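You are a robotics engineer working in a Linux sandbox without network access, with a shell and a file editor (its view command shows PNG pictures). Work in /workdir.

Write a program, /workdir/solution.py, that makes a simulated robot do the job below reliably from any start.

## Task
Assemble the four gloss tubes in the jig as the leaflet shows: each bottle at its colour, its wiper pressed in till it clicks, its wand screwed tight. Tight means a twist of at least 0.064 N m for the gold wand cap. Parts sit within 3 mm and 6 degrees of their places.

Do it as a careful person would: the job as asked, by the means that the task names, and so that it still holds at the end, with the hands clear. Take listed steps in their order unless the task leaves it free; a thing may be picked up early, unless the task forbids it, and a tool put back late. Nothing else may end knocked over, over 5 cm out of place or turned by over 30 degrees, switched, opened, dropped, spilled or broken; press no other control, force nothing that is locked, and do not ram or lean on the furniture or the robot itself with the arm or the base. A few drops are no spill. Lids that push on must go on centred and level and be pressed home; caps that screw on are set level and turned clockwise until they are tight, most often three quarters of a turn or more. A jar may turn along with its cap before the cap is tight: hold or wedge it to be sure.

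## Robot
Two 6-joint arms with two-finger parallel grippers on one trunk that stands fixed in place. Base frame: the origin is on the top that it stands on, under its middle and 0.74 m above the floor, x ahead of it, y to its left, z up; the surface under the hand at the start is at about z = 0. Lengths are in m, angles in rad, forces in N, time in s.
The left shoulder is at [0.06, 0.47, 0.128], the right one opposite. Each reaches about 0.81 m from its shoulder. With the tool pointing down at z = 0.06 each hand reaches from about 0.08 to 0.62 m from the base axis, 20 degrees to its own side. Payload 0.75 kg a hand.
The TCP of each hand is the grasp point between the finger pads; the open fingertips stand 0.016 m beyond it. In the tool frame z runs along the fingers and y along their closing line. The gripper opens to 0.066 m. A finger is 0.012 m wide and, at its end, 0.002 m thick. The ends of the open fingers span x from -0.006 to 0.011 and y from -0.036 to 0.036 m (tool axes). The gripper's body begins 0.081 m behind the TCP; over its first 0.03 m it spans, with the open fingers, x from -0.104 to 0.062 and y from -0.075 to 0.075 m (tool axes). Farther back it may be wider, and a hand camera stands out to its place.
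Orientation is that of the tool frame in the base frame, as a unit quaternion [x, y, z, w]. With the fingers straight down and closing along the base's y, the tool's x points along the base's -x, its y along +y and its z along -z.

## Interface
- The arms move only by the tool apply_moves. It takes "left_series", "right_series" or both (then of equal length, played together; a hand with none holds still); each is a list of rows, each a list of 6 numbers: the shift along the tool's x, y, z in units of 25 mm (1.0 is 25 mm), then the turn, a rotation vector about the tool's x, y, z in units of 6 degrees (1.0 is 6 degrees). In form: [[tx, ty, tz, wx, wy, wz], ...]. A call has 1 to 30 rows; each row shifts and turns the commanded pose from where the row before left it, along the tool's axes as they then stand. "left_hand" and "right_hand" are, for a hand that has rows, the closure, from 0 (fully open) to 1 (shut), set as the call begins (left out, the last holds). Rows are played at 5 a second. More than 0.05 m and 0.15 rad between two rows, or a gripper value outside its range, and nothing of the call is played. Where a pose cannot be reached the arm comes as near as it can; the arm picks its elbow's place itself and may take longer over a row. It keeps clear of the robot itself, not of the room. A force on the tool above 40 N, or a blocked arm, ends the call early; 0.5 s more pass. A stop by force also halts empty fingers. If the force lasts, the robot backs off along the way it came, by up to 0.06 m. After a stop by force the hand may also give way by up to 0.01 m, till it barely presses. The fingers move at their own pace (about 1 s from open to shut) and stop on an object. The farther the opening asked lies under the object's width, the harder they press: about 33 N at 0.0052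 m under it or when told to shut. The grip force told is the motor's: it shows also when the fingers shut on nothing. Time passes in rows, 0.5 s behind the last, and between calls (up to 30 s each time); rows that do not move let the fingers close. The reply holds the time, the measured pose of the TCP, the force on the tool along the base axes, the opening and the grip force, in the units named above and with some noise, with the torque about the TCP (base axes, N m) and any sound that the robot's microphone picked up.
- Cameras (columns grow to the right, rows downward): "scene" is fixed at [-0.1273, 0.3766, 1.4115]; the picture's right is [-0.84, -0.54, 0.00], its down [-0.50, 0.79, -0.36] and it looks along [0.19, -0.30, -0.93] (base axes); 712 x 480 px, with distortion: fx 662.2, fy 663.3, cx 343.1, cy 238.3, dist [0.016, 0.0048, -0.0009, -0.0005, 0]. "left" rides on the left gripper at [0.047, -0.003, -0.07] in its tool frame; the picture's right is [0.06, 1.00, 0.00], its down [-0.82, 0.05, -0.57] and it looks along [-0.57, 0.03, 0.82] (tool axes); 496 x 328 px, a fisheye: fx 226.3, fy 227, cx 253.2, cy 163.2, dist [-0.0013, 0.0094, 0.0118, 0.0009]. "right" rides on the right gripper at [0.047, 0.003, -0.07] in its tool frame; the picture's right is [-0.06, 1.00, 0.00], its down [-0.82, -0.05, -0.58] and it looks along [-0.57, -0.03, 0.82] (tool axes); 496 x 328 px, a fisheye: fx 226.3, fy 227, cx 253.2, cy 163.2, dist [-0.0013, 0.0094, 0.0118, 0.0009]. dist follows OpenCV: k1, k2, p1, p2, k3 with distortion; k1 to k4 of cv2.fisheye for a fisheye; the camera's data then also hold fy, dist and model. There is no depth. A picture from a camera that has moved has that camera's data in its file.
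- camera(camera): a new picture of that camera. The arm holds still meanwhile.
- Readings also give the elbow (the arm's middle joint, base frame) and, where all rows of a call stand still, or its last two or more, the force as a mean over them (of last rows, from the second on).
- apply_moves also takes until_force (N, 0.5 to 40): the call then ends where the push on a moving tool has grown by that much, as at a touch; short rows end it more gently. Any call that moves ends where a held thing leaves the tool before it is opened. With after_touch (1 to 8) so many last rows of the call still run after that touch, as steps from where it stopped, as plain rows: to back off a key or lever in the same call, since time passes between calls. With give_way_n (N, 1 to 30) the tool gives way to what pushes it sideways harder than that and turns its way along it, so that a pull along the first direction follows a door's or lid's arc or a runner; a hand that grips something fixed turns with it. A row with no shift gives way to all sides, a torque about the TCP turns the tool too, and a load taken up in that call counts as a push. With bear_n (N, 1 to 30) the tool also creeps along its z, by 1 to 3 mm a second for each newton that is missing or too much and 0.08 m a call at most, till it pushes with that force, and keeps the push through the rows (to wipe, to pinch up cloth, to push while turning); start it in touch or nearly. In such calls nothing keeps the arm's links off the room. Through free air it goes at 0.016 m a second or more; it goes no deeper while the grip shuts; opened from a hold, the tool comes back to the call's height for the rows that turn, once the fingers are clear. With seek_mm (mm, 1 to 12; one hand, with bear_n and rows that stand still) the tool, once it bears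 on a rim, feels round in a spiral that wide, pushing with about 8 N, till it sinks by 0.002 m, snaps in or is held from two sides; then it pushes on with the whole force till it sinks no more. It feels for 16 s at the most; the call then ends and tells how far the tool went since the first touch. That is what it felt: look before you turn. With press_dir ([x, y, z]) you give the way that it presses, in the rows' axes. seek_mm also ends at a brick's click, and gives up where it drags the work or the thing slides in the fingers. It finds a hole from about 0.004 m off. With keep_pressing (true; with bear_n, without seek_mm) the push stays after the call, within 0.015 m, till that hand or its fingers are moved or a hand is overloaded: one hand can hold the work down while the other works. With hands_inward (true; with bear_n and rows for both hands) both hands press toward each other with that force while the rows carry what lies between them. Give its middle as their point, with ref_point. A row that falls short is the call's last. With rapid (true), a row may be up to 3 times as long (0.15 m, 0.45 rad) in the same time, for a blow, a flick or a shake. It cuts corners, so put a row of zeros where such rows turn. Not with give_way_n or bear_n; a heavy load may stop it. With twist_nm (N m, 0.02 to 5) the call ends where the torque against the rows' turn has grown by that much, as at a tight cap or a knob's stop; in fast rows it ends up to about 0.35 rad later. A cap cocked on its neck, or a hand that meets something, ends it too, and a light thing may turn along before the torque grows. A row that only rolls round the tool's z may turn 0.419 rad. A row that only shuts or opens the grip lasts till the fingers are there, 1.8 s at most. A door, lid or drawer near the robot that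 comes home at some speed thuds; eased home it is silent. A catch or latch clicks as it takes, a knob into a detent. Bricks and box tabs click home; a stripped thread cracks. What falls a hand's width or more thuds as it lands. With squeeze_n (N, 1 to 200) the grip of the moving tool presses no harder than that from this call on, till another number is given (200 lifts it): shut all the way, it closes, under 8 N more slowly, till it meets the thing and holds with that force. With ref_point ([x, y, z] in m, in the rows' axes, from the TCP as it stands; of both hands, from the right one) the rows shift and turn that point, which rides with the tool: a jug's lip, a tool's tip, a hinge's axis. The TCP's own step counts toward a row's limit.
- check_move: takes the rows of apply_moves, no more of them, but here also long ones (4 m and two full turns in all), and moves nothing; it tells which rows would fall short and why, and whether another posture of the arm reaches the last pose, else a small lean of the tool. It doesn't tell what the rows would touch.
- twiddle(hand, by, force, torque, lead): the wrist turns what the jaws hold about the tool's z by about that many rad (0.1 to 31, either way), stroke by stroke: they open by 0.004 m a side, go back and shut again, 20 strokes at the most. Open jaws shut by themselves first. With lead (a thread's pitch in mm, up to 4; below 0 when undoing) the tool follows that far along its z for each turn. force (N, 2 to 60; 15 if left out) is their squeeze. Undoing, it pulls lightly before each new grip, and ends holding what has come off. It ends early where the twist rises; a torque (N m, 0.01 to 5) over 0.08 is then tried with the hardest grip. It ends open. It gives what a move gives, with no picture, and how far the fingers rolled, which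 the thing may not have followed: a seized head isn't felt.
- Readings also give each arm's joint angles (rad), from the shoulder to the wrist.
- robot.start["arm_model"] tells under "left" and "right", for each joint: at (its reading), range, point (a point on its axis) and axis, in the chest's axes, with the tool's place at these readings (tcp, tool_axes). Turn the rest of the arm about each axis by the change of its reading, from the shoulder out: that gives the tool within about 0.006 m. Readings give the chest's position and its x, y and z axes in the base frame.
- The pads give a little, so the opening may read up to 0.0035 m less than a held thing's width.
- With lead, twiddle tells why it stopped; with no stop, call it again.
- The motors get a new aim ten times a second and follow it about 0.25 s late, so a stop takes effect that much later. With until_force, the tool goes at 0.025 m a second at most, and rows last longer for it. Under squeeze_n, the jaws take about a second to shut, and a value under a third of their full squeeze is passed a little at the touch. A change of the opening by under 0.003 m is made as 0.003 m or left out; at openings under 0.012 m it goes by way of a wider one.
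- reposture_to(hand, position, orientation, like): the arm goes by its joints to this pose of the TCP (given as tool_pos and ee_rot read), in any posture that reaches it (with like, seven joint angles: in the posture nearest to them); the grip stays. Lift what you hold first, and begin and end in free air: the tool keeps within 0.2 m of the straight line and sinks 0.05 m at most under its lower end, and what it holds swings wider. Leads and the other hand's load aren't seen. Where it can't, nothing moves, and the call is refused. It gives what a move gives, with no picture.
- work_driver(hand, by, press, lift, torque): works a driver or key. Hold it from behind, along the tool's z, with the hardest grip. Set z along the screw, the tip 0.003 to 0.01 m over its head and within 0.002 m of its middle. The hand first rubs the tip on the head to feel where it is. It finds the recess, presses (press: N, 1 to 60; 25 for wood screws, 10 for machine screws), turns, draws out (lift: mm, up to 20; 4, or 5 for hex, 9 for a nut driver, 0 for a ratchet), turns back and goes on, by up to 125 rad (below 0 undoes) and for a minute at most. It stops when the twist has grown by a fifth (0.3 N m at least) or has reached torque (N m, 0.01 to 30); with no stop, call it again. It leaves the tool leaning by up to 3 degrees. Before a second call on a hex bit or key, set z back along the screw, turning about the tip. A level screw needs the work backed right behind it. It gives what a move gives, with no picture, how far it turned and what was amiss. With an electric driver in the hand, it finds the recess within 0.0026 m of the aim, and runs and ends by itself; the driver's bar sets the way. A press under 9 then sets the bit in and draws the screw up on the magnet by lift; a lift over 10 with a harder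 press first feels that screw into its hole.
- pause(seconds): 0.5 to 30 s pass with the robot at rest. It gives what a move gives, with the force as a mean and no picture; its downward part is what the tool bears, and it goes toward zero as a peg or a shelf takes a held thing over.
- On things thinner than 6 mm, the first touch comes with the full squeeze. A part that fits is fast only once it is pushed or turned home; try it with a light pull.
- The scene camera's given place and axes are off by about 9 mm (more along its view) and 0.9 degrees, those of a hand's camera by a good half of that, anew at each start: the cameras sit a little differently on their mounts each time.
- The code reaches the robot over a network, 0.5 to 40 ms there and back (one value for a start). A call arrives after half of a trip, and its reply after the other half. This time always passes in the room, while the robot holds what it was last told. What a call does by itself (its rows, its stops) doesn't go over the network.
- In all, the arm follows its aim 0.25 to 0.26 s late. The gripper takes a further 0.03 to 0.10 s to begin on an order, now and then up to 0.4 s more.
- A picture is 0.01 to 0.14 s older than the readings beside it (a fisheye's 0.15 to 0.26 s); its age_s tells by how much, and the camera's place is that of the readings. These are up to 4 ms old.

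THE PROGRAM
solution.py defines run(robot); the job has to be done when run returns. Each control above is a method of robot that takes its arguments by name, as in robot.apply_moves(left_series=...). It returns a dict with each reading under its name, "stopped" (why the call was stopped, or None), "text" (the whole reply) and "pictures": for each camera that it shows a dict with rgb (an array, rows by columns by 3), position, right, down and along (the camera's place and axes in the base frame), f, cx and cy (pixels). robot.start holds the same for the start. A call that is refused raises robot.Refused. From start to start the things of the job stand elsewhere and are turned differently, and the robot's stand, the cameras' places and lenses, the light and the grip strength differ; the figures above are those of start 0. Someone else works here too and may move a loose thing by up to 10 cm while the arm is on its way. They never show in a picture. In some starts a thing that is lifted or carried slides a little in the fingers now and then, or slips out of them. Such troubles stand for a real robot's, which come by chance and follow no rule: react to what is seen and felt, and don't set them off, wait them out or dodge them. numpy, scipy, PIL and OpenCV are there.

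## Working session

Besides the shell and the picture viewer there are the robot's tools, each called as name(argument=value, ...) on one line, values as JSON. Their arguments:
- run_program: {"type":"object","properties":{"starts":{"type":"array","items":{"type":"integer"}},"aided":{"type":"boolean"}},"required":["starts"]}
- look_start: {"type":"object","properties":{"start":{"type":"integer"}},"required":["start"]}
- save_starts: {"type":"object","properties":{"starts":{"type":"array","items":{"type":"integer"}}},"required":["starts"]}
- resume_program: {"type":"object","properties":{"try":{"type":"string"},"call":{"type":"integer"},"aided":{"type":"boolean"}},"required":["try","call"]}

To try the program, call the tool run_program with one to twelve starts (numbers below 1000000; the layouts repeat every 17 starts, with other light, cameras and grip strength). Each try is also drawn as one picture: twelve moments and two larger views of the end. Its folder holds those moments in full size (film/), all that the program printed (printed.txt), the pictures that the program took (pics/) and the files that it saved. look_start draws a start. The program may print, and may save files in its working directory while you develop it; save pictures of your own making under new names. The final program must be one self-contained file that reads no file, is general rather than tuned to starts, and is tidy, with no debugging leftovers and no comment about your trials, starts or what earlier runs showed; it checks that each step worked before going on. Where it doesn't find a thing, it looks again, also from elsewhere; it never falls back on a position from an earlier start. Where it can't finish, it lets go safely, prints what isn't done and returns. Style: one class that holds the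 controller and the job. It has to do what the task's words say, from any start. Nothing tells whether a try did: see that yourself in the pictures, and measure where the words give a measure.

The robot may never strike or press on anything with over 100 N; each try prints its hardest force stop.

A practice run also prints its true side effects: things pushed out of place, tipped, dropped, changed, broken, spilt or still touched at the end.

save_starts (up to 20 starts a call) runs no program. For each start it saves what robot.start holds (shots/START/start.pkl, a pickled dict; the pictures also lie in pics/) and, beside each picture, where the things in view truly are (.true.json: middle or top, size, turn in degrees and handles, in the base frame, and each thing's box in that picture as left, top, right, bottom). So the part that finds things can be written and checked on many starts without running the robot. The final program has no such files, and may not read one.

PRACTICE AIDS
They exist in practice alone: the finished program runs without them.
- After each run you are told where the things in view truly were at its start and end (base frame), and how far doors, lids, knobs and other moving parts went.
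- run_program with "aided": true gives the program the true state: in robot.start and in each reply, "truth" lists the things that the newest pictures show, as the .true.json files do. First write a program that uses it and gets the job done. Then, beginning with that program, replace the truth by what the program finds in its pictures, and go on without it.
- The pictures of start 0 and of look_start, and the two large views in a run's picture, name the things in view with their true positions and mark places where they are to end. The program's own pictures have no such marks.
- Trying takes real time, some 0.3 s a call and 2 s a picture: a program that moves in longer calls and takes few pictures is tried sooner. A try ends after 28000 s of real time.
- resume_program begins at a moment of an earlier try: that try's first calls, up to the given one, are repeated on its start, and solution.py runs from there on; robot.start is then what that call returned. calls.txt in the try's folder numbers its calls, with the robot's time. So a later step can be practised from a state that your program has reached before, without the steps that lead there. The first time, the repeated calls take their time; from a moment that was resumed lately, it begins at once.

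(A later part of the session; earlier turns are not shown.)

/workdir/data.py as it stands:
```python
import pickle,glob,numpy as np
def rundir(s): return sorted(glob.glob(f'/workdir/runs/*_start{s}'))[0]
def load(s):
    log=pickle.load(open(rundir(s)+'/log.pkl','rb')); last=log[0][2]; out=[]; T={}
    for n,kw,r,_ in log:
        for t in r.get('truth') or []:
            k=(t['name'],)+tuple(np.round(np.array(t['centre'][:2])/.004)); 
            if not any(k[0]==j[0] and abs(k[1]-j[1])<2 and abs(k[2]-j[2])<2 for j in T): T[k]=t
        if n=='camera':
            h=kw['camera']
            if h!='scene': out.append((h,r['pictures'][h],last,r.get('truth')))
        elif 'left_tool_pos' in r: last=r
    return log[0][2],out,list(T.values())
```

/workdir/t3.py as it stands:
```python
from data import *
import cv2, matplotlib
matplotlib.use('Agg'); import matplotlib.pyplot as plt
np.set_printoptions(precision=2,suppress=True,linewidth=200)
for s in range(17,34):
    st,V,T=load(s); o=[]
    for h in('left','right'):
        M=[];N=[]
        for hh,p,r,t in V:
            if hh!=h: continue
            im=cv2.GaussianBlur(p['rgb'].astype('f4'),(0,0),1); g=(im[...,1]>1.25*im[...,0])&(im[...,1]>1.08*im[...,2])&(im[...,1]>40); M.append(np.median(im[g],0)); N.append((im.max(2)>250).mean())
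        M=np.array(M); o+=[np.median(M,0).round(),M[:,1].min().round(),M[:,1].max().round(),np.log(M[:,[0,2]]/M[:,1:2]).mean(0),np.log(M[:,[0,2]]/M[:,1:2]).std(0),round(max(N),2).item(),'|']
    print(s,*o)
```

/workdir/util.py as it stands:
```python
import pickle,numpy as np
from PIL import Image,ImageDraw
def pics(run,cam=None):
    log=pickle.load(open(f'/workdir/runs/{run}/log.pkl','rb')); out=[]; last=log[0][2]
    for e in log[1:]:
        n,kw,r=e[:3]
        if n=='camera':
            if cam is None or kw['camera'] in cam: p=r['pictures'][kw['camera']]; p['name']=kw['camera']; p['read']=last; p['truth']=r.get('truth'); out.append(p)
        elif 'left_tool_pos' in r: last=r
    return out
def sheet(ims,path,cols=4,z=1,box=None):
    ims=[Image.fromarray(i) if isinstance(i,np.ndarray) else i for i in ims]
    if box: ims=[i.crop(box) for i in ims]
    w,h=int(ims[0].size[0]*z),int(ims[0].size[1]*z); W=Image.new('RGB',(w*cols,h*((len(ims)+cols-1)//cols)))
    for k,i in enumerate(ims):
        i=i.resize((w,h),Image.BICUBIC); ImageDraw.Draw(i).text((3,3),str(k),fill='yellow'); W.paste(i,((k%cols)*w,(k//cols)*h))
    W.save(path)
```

```bash
cd /workdir && cat ctl.py p1.py p2.py p3.py; python -c "
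import data
st,v,T=data.load(20)
for t in T: print({k:(v if k!='box' else None) for k,v in t.items()})
"
```

```text
import pickle, itertools
DOWN=np.diag([-1.,1,-1]); inv=np.linalg.inv
def Rz(a): return rv([0,0,a])
def tool(p,yaw=0,tilt=0,side=0):
    return pose(p,Rz(np.radians(yaw))@DOWN@rv([0,np.radians(tilt),0])@rv([np.radians(side),0,0]))
def up(T,dz): return pose(T[:3,3]+[0,0,dz],T[:3,:3])
def line(A,B,step=.01,ang=.1):
    w=logR(A[:3,:3].T@B[:3,:3]); d=B[:3,3]-A[:3,3]
    n=int(max(1,np.ceil(np.linalg.norm(d)/step),np.ceil(np.linalg.norm(w)/ang)))
    return np.array([pose(A[:3,3]+d*(i+1)/n,A[:3,:3]@rv(w*(i+1)/n)) for i in range(n)])
def load(h,q):
    T,E,W=fk(h,q,True); S=np.array([.06,.47 if h=='left' else -.47]); r=lambda P:np.linalg.norm(P[...,:2]-S,axis=-1)
    return 9.81*(.78*np.sin(q[...,1]+A0)*L1+.47*r(W)+.72*r(T[...,:3,3]-.1*T[...,:3,2]))
CAL={3:{'left':[-0.00423,-0.00594,0.00714,0.02704,-0.01385,-0.06188],'right':[0.02026,0.00429,-0.00757,-0.04923,-0.0001,-0.07233]}}
MASKS=np.array(list(itertools.product((0,1),repeat=6)),bool)
np.set_printoptions(precision=1,suppress=True,linewidth=200)
class X:
    def __init__(s,robot,cal=3):
        s.r=robot; st=robot.start; s.log=[('start',{},st,None)]; s.last=st; s.off={h:np.array(v) for h,v in CAL[cal].items()}
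        s.C={}; s.dir={}; s.bias={}; s.wid={}
        for h in('left','right'):
            q=s.q(h); T=rd(st,h)
            if T[2,2]<-.9995 and st['t']==0: q[1]-=q[1]+q[2]+q[4]-np.pi; T=pose(fk(h,q)[:3,3],DOWN)
            s.C[h]=T; s.dir[h]=np.zeros(6); s.bias[h]=np.zeros(6); s.wid[h]=np.array([2.5,0,5,2.5,2.5,3])*1e-3
    def q(s,h): return ik(h,rd(s.last,h))
    def T(s,h): return fk(h,s.q(h)+s.off[h])
    def call(s,name,**kw):
        r=getattr(s.r,name)(**kw)
        if 'left_tool_pos' in r:
            s.last=r; extra=[l for l in r['text'].split('\n') if not l.startswith(('t:','left_','right_','chest')) and 'allow a turn' not in l and 'stops so far' not in l]
            if r.get('stopped') or extra: print('  #',len(s.log),name,r['stopped'],extra)
            if r.get('stopped') or 'out of reach' in r['text'] or name=='twiddle':
                for h in s.C:
                    if h+'_series' in kw or kw.get('hand')==h: s.C[h]=rd(r,h); s.dir[h][:]=0
        s.log.append((name,kw,r,{h:s.C[h].copy() for h in s.C}))
        return r
    def rows(s,h,Ts):
        out=[]
        for T in Ts:
            D=inv(s.C[h])@T; out.append([float(v) for v in np.r_[D[:3,3]/.025,logR(D[:3,:3])/np.radians(6)]]); s.C[h]=T.copy()
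        return out
    def send(s,h,Qc,grip=None,hold=0,**kw):
        Ts=[];a=ik(h,s.C[h])
        for b in Qc:
            for n in range(1,199):
                P=fk(h,a+(b-a)*np.linspace(0,1,n+1)[:,None]); D=inv(P[:-1])@P[1:]
                if np.linalg.norm(D[:,:3,3],axis=1).max()<.042 and np.linalg.norm(logR(D[:,:3,:3]),axis=1).max()<.145: break
            Ts+=list(P[1:]); a=b
        Ts+=[Ts[-1]]*hold
        if grip is not None: kw[h+'_hand']=grip
        for i in range(0,len(Ts),30):
            r=s.call('apply_moves',**{h+'_series':s.rows(h,Ts[i:i+30])},**kw)
            if r.get('stopped') or 'out of reach' in r['text']: break
        return r
    def lag(s,h,q,d):
        g=load(h,q); b=s.bias[h].copy(); w=s.wid[h].copy(); b[1]+=.002-.0012*g; w[1]+=.009+.0014*g
        return b+w*d
    def follow(s,h,Q,learn=True,**kw):
        Qc=[];a=s.q(h);d=s.dir[h];q0=a.copy()
        for b in Q:
            m=np.abs(b-a)>.001; d[m]=np.sign(b-a)[m]; a=np.where(m,b,a); Qc.append(b+s.lag(h,b,d))
        r=s.send(h,Qc,**kw)
        if learn and not r['stopped']:
            e=np.clip(Q[-1]-s.q(h),-.01,.01)*(np.abs(Q[-1]-q0)>.002); s.bias[h]+=.3*e; s.wid[h]+=.12*e*d
        return r
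    def goj(s,h,*Gs,**kw):
        Q=[ik(h,G)-s.off[h] for G in Gs]; a=Q[-2] if len(Q)>1 else s.q(h); b=Q[-1]; m=np.abs(b-a).max()
        if m>.06: Q=Q[:-1]+[b+(a-b)*.05/m,b+(a-b)*.012/m,b]
        return s.follow(h,Q,**kw)
    def go(s,h,G,step=.012,**kw):
        return s.follow(h,ik(h,line(s.T(h),G,step))-s.off[h],**kw)
    def err(s,h,G,pt=(0,0,0)):
        T=s.T(h); pt=np.r_[pt,1]; return np.r_[((G-T)@pt)[:3],logR(G[:3,:3]@T[:3,:3].T)]
    def refine(s,h,G,pt=(0,0,0),tol=(.0004,.0004,.0007,.015,.015,.015),n=5,v=False):
        tol=np.array(tol); stuck=np.zeros(6)
        for it in range(n):
            q=s.q(h); T=s.T(h); e=s.err(h,G,pt)
            if v: print('    ref',e*1e3)
            if np.abs(e/tol).max()<1: break
            P=fk(h,q+s.off[h]+np.eye(6)*1e-4); J=np.c_[((P-T)@np.r_[pt,1])[:,:3],logR(P[:,:3,:3]@T[:3,:3].T)].T/1e-4/tol[:,None]
            best=None
            for m in MASKS[1:]:
                d=np.zeros(6); d[m]=np.linalg.solve(J[:,m].T@J[:,m]+np.eye(m.sum())*400,J[:,m].T@(e/tol))
                sd=np.where(np.sign(d)==s.dir[h],.001,.002)*[.7,1.5,1.5,1,1,1]
                c=np.sum((J@d-e/tol)**2)+np.sum((J*sd)[:,m]**2)
                if best is None or c<best[0]: best=(c,d,m)
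            c,d,m=best; qc=ik(h,s.C[h]); sg=np.sign(d); same=(sg==s.dir[h])&m; rev=m&~same
            qc[same]+=d[same]; s.dir[h][m]=sg[m]; qc[rev]=(q+d+s.lag(h,q,s.dir[h]))[rev]
            s.send(h,[qc]); 
            if v: print('      want',d*1e3,'got',(s.q(h)-q)*1e3,rev*1)
        return s.err(h,G,pt)*1e3
    def grip(s,h,w,n=1,**kw):
        r=s.call('apply_moves',**{h+'_series':[[0.]*6]*n,h+'_hand':float(np.clip(1-w/.066,0,1))},**kw); return r[h+'_grip_width'],r[h+'_gripper_force']
    def pic(s,c):
        r=s.call('camera',camera=c); s.truth=r.get('truth'); return r['pictures'][c]
    def tell(s,key,near):
        L=s.truth if isinstance(s.truth,list) else s.truth['things']
        L=[t for t in L if key in t['name'] and np.linalg.norm(np.array(t['centre'][:2])-near[:2])<.05]
        for t in L: print('   T',t['name'],np.array(t['centre'])*1e3,t['yaw'],t['tilt'],t['foot_top_z'])
        return L[0] if L else None
    def F(s,h): return np.array(s.last[h+'_ft_force'])
    def save(s): pickle.dump(s.log,open('log.pkl','wb'))
def run(robot):
    x=X(robot)
    try: job(x)
    finally: x.save()
def bottle(x,p,yaw,P,v=False):
    h='left'; H=pose([-.0035,0,0],np.eye(3))
    G=tool([p[0],p[1],p[2]+.064],yaw)@H
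    x.goj(h,up(G,.09),grip=.3); x.go(h,up(G,.035)); print('hover',x.refine(h,up(G,.035),v=v)); x.pic(h)
    x.go(h,G); print('down',x.err(h,G)*1e3,x.refine(h,G,v=v)); print('grip',x.grip(h,0)); x.go(h,up(G,.08),step=.02); x.pic(h); x.tell('bottle',np.array(p))
    G=tool([P[0],P[1],.008+.064],-90)@H
    x.goj(h,up(G,.09)); x.go(h,up(G,.03)); print('hover',x.refine(h,up(G,.03),pt=(0,0,.064),v=v)); x.pic(h); x.tell('bottle',np.array(P))
    for dz in(.022,.012,.002,-.003):
        x.go(h,up(G,dz),step=.005,learn=False); print(dz,x.err(h,up(G,dz),(0,0,.064))*1e3,x.F(h))
    x.pic(h); x.tell('bottle',np.array(P)); print(x.grip(h,.04)); x.go(h,up(G,.08),step=.02); x.pic(h); x.tell('bottle',np.array(P))
def job(x):
    x.goj('right',tool([.2,-.2,.2],60))
    bottle(x,[.256,.291,.006],-85,[.276,.044],True)
    bottle(x,[.314,.360,.006],-85,[.276,-.014])
    x.goj('left',tool([.25,.28,.2],-40))
    h='right'; H=pose([-.0035,0,0],np.eye(3))
    for w,P in(([.164,-.044],[.276,-.014]),([.146,-.172],[.276,.044])):
        G=tool([w[0],w[1],.0085+.016],70)@H
        x.goj(h,up(G,.12),grip=.5); x.go(h,up(G,.015),step=.02); print('hover',x.refine(h,up(G,.015),pt=(0,0,.016))); x.pic(h); x.tell('wiper',np.array(w))
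        x.go(h,G); print('down',x.refine(h,G,pt=(0,0,.016))); x.pic(h); print('grip',x.grip(h,0,squeeze_n=15)); x.pic(h); x.go(h,up(G,.12),step=.02); x.pic(h); x.tell('wiper',np.array(w))
        G=tool([P[0],P[1],.081+.0085+.016],70)@H
        x.goj(h,up(G,.03)); x.go(h,up(G,.004)); print('hover',x.refine(h,up(G,.004),pt=(0,0,.016))); x.pic(h); t=x.tell('wiper',np.array(P)); b=x.tell('bottle',np.array(P))
        G[:2,3]+=np.array(b['centre'][:2])-t['centre'][:2]; print('hover',x.refine(h,up(G,.004),pt=(0,0,.016))); x.pic(h); x.tell('wiper',np.array(P))
        for dz in(0,-.003,-.006,-.009):
            x.go(h,up(G,dz),step=.005,learn=False); print(dz,x.err(h,up(G,dz),(0,0,.016))*1e3,x.F(h),x.last[h+'_grip_width']); x.pic(h); x.tell('wiper',np.array(P))
        print(x.grip(h,.03)); x.go(h,up(G,.02)); x.pic(h); x.tell('wiper',np.array(P))
        print(x.grip(h,.010)); print('hover',x.refine(h,up(G,.006),pt=(0,0,.016))); x.pic(h)
        for dz in(0,-.005,-.010,-.015,-.02,-.026,-.032):
            r=x.go(h,up(G,-.0085+dz),step=.05,learn=False); print(dz,x.err(h,up(G,-.0085),(0,0,.016))*1e3,x.F(h),x.last[h+'_grip_width'])
            if 'click' in r['text'] or r['stopped']: break
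        x.go(h,up(G,.03)); x.pic(h); x.tell('wiper',np.array(P)); x.go(h,up(G,.06),step=.03)
Z=np.array([0,0,1.])
def az(a): return np.array([np.cos(np.radians(a)),np.sin(np.radians(a)),0])
def hold(c,d,u,al):
    al=np.radians(al); z=np.cos(al)*d+np.sin(al)*u; xx=-np.sin(al)*d+np.cos(al)*u
    return pose(c,np.c_[xx,np.cross(z,xx),z])@pose([-.0035,0,-.010],np.eye(3))
def back(T,d): return T@pose([0,0,-d],np.eye(3))
def job(x):
    h='right'; d=az(125); w=np.array([.366,-.36,.011]); c=w-d*.028; al=62
    G=hold(c,d,-Z,al); P=np.array([.276,-.014,.085]); E=hold(P+Z*.012,-Z,az(25),al)
    print(ik(h,G),ik(h,E))
    x.goj(h,tool([.3,-.2,.2],70),up(G,.14),grip=.35); x.go(h,back(G,.03),step=.02); print(x.refine(h,back(G,.03))); x.pic(h); x.tell('wand',w)
    x.go(h,G); print(x.refine(h,G)); print(x.grip(h,0,squeeze_n=200)); x.pic(h); x.go(h,up(G,.15),step=.02); x.pic(h); x.tell('wand',w)
    x.goj(h,pose([.3,-.2,.24],G[:3,:3]),up(E,.11)); x.go(h,up(E,.068)); pt=(inv(E)@np.r_[P-Z*.06,1])[:3]; print(x.refine(h,up(E,.068),pt=pt)); x.pic(h); x.pic('scene'); x.pic(h); t=x.tell('wand',P)
    for dz in(.055,.045,.035,.025,.015,.008,.004,0,-.004):
        x.go(h,up(E,dz),step=.005,learn=False); print(dz,x.err(h,up(E,dz))*1e3,x.F(h)); x.pic(h); x.tell('wand',P)
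        if dz==.035: print('call',len(x.log))
    print(x.grip(h,.05)); x.pic(h); x.tell('wand',P); x.go(h,back(E,.04)); x.pic(h); x.tell('wand',P)
    G=tool(P+Z*.026,70)@pose([-.0035,0,0],np.eye(3))
    x.go(h,up(back(E,.04),.06),step=.03); x.goj(h,up(G,.06)); x.go(h,up(G,.04)); x.pic(h); x.go(h,G); print(x.refine(h,G)); x.pic(h); print('call',len(x.log))
    for k in range(3):
        r=x.call('twiddle',hand=h,by=7,force=15,torque=.075,lead=2.5); print(r['text'][-400:]); print(x.err(h,G)*1e3); x.pic(h); x.tell('wand',P); x.tell('bottle',P)
    x.go(h,up(G,.06)); x.pic(h); x.tell('wand',P)
def roll(x,h,a,step=.4,dz=0,**kw):
    n=int(np.ceil(abs(a)/step)); C=x.C[h]
    return x.call('apply_moves',**{h+'_series':x.rows(h,[C@pose([0,0,dz*(i+1)/n],Rz(a*(i+1)/n)) for i in range(n)])},**kw)
def job(x):
    h='right'; P=np.array([.276,-.014,.085]); G=tool(P+[0,0,.024],70); q=ik(h,G); q[5]=-2.9+x.off[h][5]; G=fk(h,q)
    x.goj(h,up(G,.02)); x.go(h,G); print(x.refine(h,G))
    def rep(tag,pic=False):
        r=x.last; print(tag,'q6 %.3f lag %.1f'%(x.q(h)[5],(ik(h,x.C[h])-x.q(h))[5]*1e3),'M',r[h+'_moment'],'F',r[h+'_ft_force'],x.err(h,G)[:3]*1e3,r[h+'_grip_width'],r[h+'_gripper_force'],r['t'])
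        if pic: x.pic(h); x.tell('wand',P)
    for k in range(2):
        x.grip(h,0,squeeze_n=12); rep('grip',True)
        for i in range(2): roll(x,h,2.8,dz=.0013,twist_nm=.05); rep('turn',True)
        x.grip(h,.036); roll(x,h,-5.6); rep('back')
    x.grip(h,0,squeeze_n=20); rep('grip',True); print('call',len(x.log))
    for i in range(45):
        r=roll(x,h,.07); rep(i,i%5==4 or 'heard' in r['text'])
    x.grip(h,.04); rep('open',True); x.tell('bottle',P); x.tell('jig',np.array([.268,.073]))
{'name': 'capping jig', 'centre': [0.268, 0.073, 0.017], 'size': [0.24, 0.066, 0.034], 'yaw': -90.0, 'tilt': 0, 'foot_top_z': [0.0, 0.034]}
{'name': 'pink gloss bottle', 'centre': [0.383, 0.367, 0.037], 'size': [0.024, 0.024, 0.073], 'yaw': -17.0, 'tilt': 0, 'foot_top_z': [0.0, 0.073]}
{'name': 'red gloss bottle', 'centre': [0.248, 0.468, 0.037], 'size': [0.024, 0.024, 0.073], 'yaw': -122.0, 'tilt': 0, 'foot_top_z': [0.0, 0.073]}
{'name': 'orange gloss bottle', 'centre': [0.255, 0.291, 0.043], 'size': [0.024, 0.024, 0.073], 'yaw': -85.0, 'tilt': 0, 'foot_top_z': [0.006, 0.079]}
{'name': 'purple gloss bottle', 'centre': [0.314, 0.36, 0.043], 'size': [0.024, 0.024, 0.073], 'yaw': -85.0, 'tilt': 0, 'foot_top_z': [0.006, 0.079]}
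{'name': 'neck wiper', 'centre': [0.164, -0.044, 0.006], 'size': [0.016, 0.016, 0.012], 'yaw': -7.0, 'tilt': 0, 'foot_top_z': [0.0, 0.013]}
{'name': 'gold wand cap', 'centre': [0.404, 0.089, 0.012], 'size': [0.022, 0.022, 0.087], 'yaw': 136.0, 'tilt': 91, 'foot_top_z': [0.0, 0.024]}
{'name': 'neck wiper', 'centre': [0.146, -0.172, 0.006], 'size': [0.016, 0.016, 0.012], 'yaw': 100.0, 'tilt': 0, 'foot_top_z': [0.0, 0.013]}
{'name': 'gold wand cap', 'centre': [0.363, -0.292, 0.012], 'size': [0.022, 0.022, 0.087], 'yaw': 128.0, 'tilt': 91, 'foot_top_z': [-0.003, 0.026]}
{'name': 'neck wiper', 'centre': [0.152, -0.281, 0.006], 'size': [0.016, 0.016, 0.012], 'yaw': -119.0, 'tilt': 0, 'foot_top_z': [0.0, 0.013]}
{'name': 'gold wand cap', 'centre': [0.367, -0.36, 0.011], 'size': [0.022, 0.022, 0.087], 'yaw': 35.0, 'tilt': 90, 'foot_top_z': [-0.003, 0.025]}
{'name': 'neck wiper', 'centre': [0.253, -0.276, 0.014], 'size': [0.016, 0.016, 0.012], 'yaw': -90.0, 'tilt': 0, 'foot_top_z': [0.008, 0.021]}
{'name': 'gold wand cap', 'centre': [0.349, -0.131, 0.056], 'size': [0.022, 0.022, 0.087], 'yaw': -136.0, 'tilt': 1, 'foot_top_z': [0.013, 0.1]}
{'name': 'wand rack', 'centre': [0.288, -0.198, 0.034], 'size': [0.21, 0.115, 0.068], 'yaw': -90.0, 'tilt': 0, 'foot_top_z': [0.0, 0.068]}
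{'name': 'gloss tube leaflet', 'centre': [0.534, 0.049, 0.133], 'size': [0.42, 0.193, 0.265], 'yaw': -102.0, 'tilt': 0, 'foot_top_z': [0.0, 0.265]}
{'name': 'bottle board', 'centre': [0.285, 0.326, 0.008], 'size': [0.12, 0.12, 0.016], 'yaw': -85.0, 'tilt': 0, 'foot_top_z': [0.0, 0.016]}
{'name': 'black hose plug', 'centre': [0.421, -0.407, 0.007], 'size': [0.014, 0.014, 0.04], 'yaw': 0.0, 'tilt': 90, 'foot_top_z': [0.0, 0.014]}
{'name': 'black hose plug', 'centre': [0.465, -0.407, 0.007], 'size': [0.014, 0.014, 0.04], 'yaw': 0.0, 'tilt': 90, 'foot_top_z': [0.0, 0.014]}
{'name': 'blue air hose', 'centre': [0.443, 0.441, 0.004], 'corners': [[0.421, 0.535, 0.007], [0.428, 0.36, 0.003], [0.458, 0.358, 0.003], [0.465, 0.535, 0.007]], 'top_z': 0.007}
{'name': 'blue hose plug', 'centre': [0.421, 0.552, 0.007], 'size': [0.014, 0.014, 0.04], 'yaw': 180.0, 'tilt': 90, 'foot_top_z': [0.0, 0.014]}
{'name': 'black air hose', 'centre': [0.443, -0.295, 0.004], 'corners': [[0.421, -0.216, 0.003], [0.421, -0.389, 0.007], [0.465, -0.389, 0.007], [0.457, -0.216, 0.003]], 'top_z': 0.007}
{'name': 'blue hose plug', 'centre': [0.465, 0.552, 0.007], 'size': [0.014, 0.014, 0.04], 'yaw': -180.0, 'tilt': 90, 'foot_top_z': [0.0, 0.014]}
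```

```bash
cd /workdir && python -c "
import data,util
st,v,T=data.load(20)
util.sheet([p['rgb'] for h,p,r,t in v if h=='right'][:12],'viz/a.png',cols=3,z=1)
util.sheet([p['rgb'] for h,p,r,t in v if h=='left'][:12],'viz/b.png',cols=3,z=1)
"; sed -i '/matplotlib.use/d; s/import cv2, matplotlib/import cv2/' t3.py; python t3.py
```

```text
17 [ 91. 146. 119.] 130.0 155.0 [-0.47 -0.2 ] [0.01 0.  ] 0.09 | [ 80. 124.  96.] 108.0 139.0 [-0.44 -0.26] [0.02 0.01] 0.0 |
18 [ 67. 108.  91.] 91.0 121.0 [-0.49 -0.18] [0.01 0.  ] 0.0 | [ 77. 123. 100.] 106.0 139.0 [-0.48 -0.2 ] [0.02 0.01] 0.01 |
19 [ 74. 113.  90.] 102.0 121.0 [-0.42 -0.23] [0.01 0.  ] 0.05 | [ 86. 130. 102.] 120.0 140.0 [-0.41 -0.24] [0.01 0.  ] 0.07 |
20 [ 78. 127. 106.] 120.0 136.0 [-0.49 -0.18] [0.01 0.  ] 0.0 | [ 79. 126. 103.] 114.0 141.0 [-0.47 -0.2 ] [0.01 0.  ] 0.01 |
21 [ 93. 145. 116.] 129.0 168.0 [-0.46 -0.22] [0.01 0.01] 0.07 | [ 91. 151. 119.] 135.0 159.0 [-0.49 -0.24] [0.02 0.01] 0.07 |
22 [ 80. 128. 105.] 108.0 138.0 [-0.47 -0.2 ] [0.01 0.01] 0.0 | [ 65. 110.  91.] 94.0 117.0 [-0.5  -0.18] [0.01 0.01] 0.0 |
23 [ 74. 119.  93.] 108.0 132.0 [-0.47 -0.24] [0.01 0.01] 0.0 | [ 68. 111.  88.] 96.0 122.0 [-0.5  -0.23] [0.02 0.01] 0.0 |
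24 [ 83. 128.  99.] 115.0 153.0 [-0.45 -0.26] [0.01 0.01] 0.03 | [ 91. 144. 111.] 138.0 160.0 [-0.46 -0.26] [0.01 0.01] 0.07 |
25 [ 79. 126. 104.] 116.0 140.0 [-0.48 -0.2 ] [0.01 0.  ] 0.02 | [ 67. 105.  85.] 88.0 120.0 [-0.47 -0.22] [0.01 0.01] 0.0 |
26 [ 89. 140. 109.] 117.0 154.0 [-0.44 -0.24] [0.02 0.01] 0.06 | [ 81. 130. 100.] 116.0 146.0 [-0.46 -0.26] [0.02 0.01] 0.02 |
27 [ 76. 135. 124.] 120.0 146.0 [-0.59 -0.09] [0.02 0.  ] 0.11 | [ 93. 153. 129.] 128.0 165.0 [-0.49 -0.17] [0.01 0.  ] 0.04 |
28 [ 72. 115.  94.] 102.0 126.0 [-0.46 -0.2 ] [0.01 0.01] 0.0 | [ 75. 114.  91.] 99.0 131.0 [-0.43 -0.23] [0.01 0.01] 0.06 |
29 [ 77. 125. 104.] 105.0 139.0 [-0.47 -0.19] [0.02 0.  ] 0.04 | [ 65. 102.  84.] 91.0 113.0 [-0.46 -0.2 ] [0.01 0.  ] 0.0 |
30 [ 87. 138. 114.] 124.0 149.0 [-0.45 -0.19] [0.01 0.01] 0.04 | [ 66. 106.  90.] 95.0 116.0 [-0.47 -0.17] [0.01 0.  ] 0.0 |
31 [ 91. 141. 121.] 123.0 150.0 [-0.45 -0.17] [0.01 0.01] 0.06 | [ 75. 115.  92.] 99.0 129.0 [-0.42 -0.22] [0.01 0.01] 0.0 |
32 [ 83. 136. 115.] 109.0 153.0 [-0.5  -0.17] [0.01 0.01] 0.07 | [ 70. 120. 105.] 112.0 141.0 [-0.53 -0.13] [0.01 0.01] 0.01 |
33 [ 74. 119.  97.] 105.0 141.0 [-0.49 -0.21] [0.02 0.  ] 0.0 | [ 70. 114.  90.] 97.0 122.0 [-0.47 -0.23] [0.02 0.01] 0.0 |
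```

View /workdir/viz/a.png

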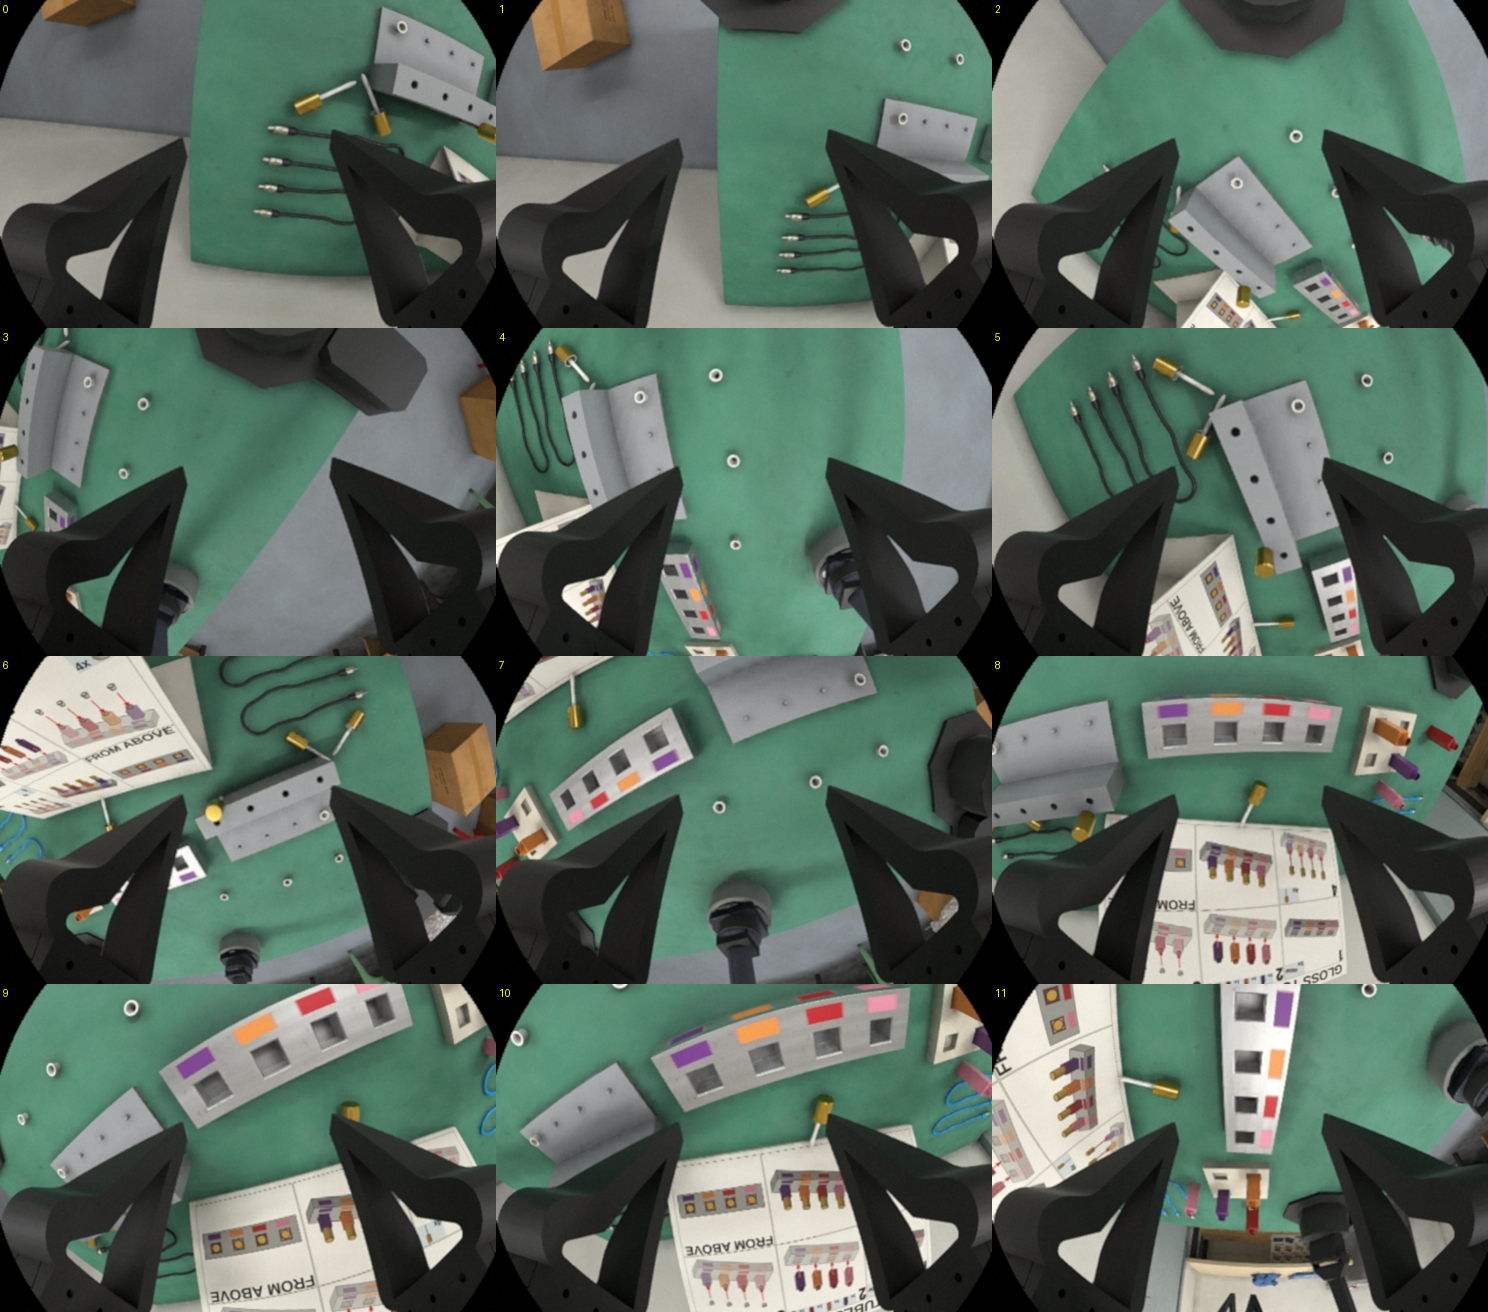

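View /workdir/viz/b.png

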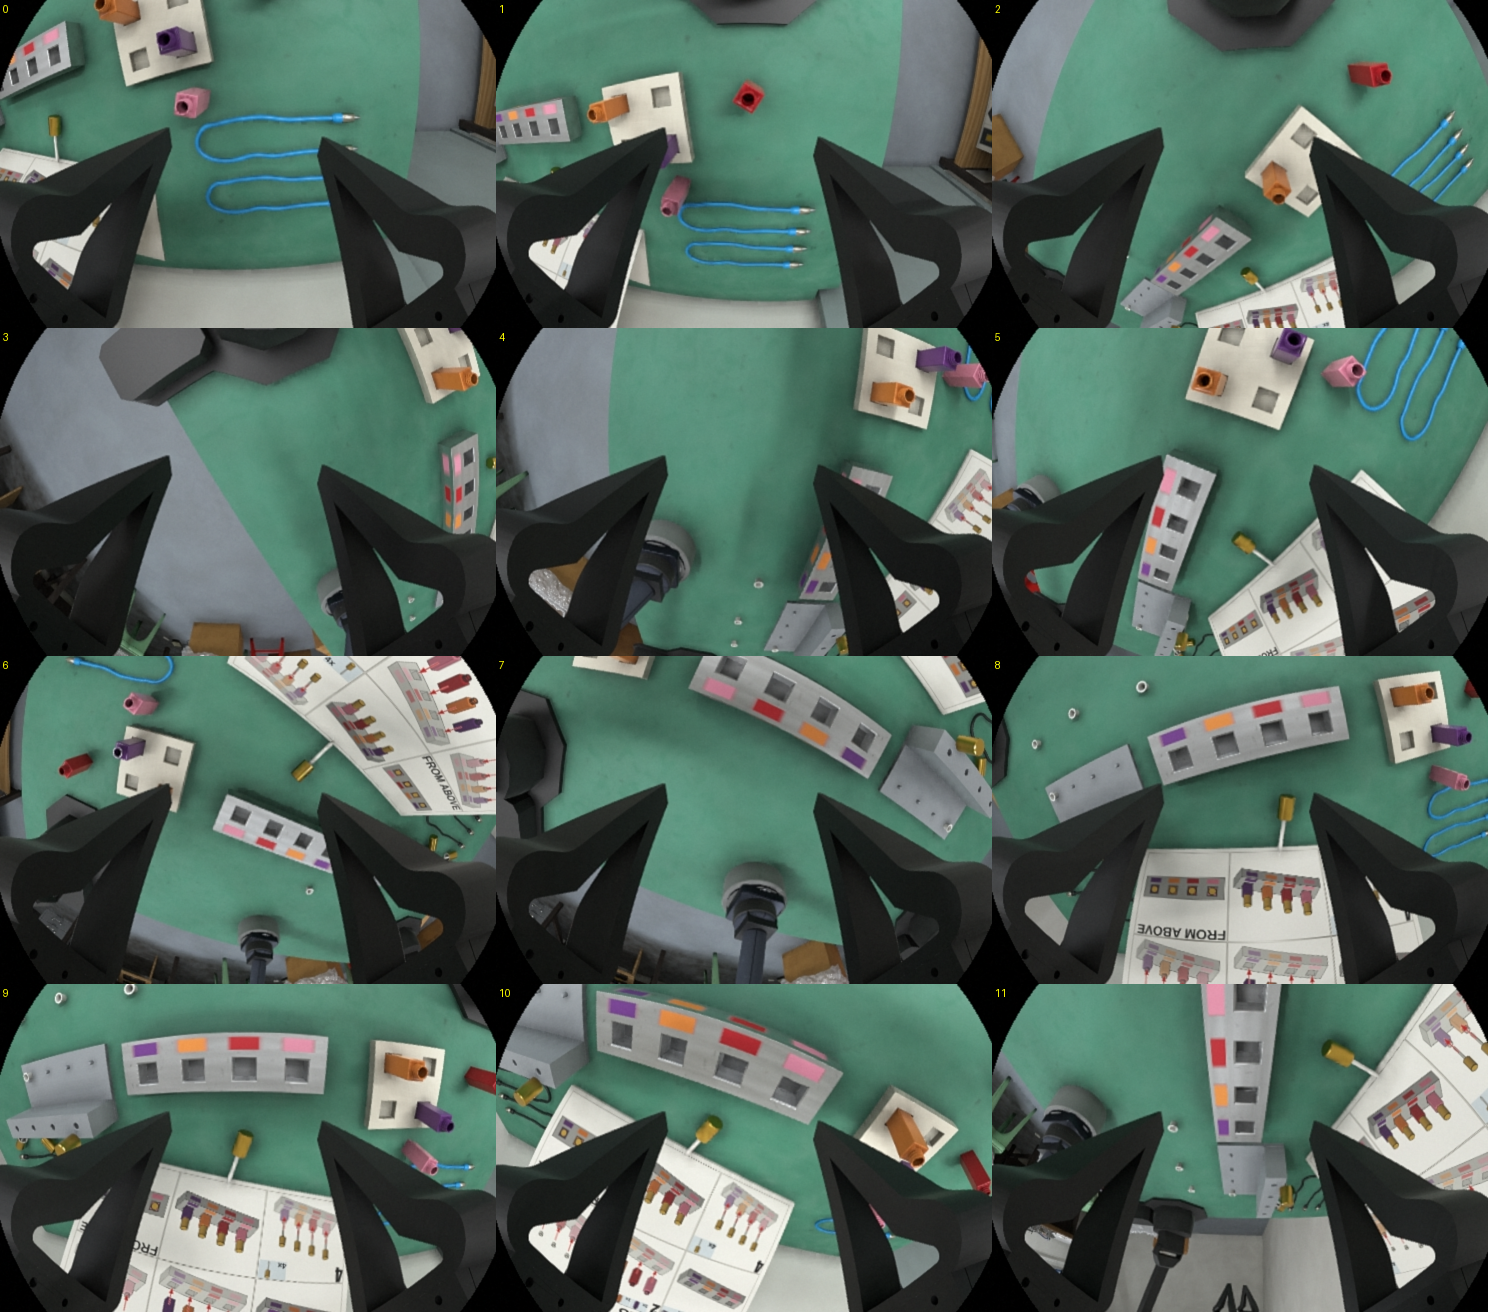

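```bash
cd /workdir && python -c "
import util
A=util.pics('007_start3',('left','right')); B=util.pics('008_start3',('left','right')); print(len(A),len(B))
util.sheet([A[i]['rgb'] for i in (0,1,2,4,10,12,13,15,20,21)]+[B[i]['rgb'] for i in (0,2,3,7,14,16)][:6],'viz/a.png',cols=4,z=1,box=(70,0,430,260))
"
```

```text
36 22
```

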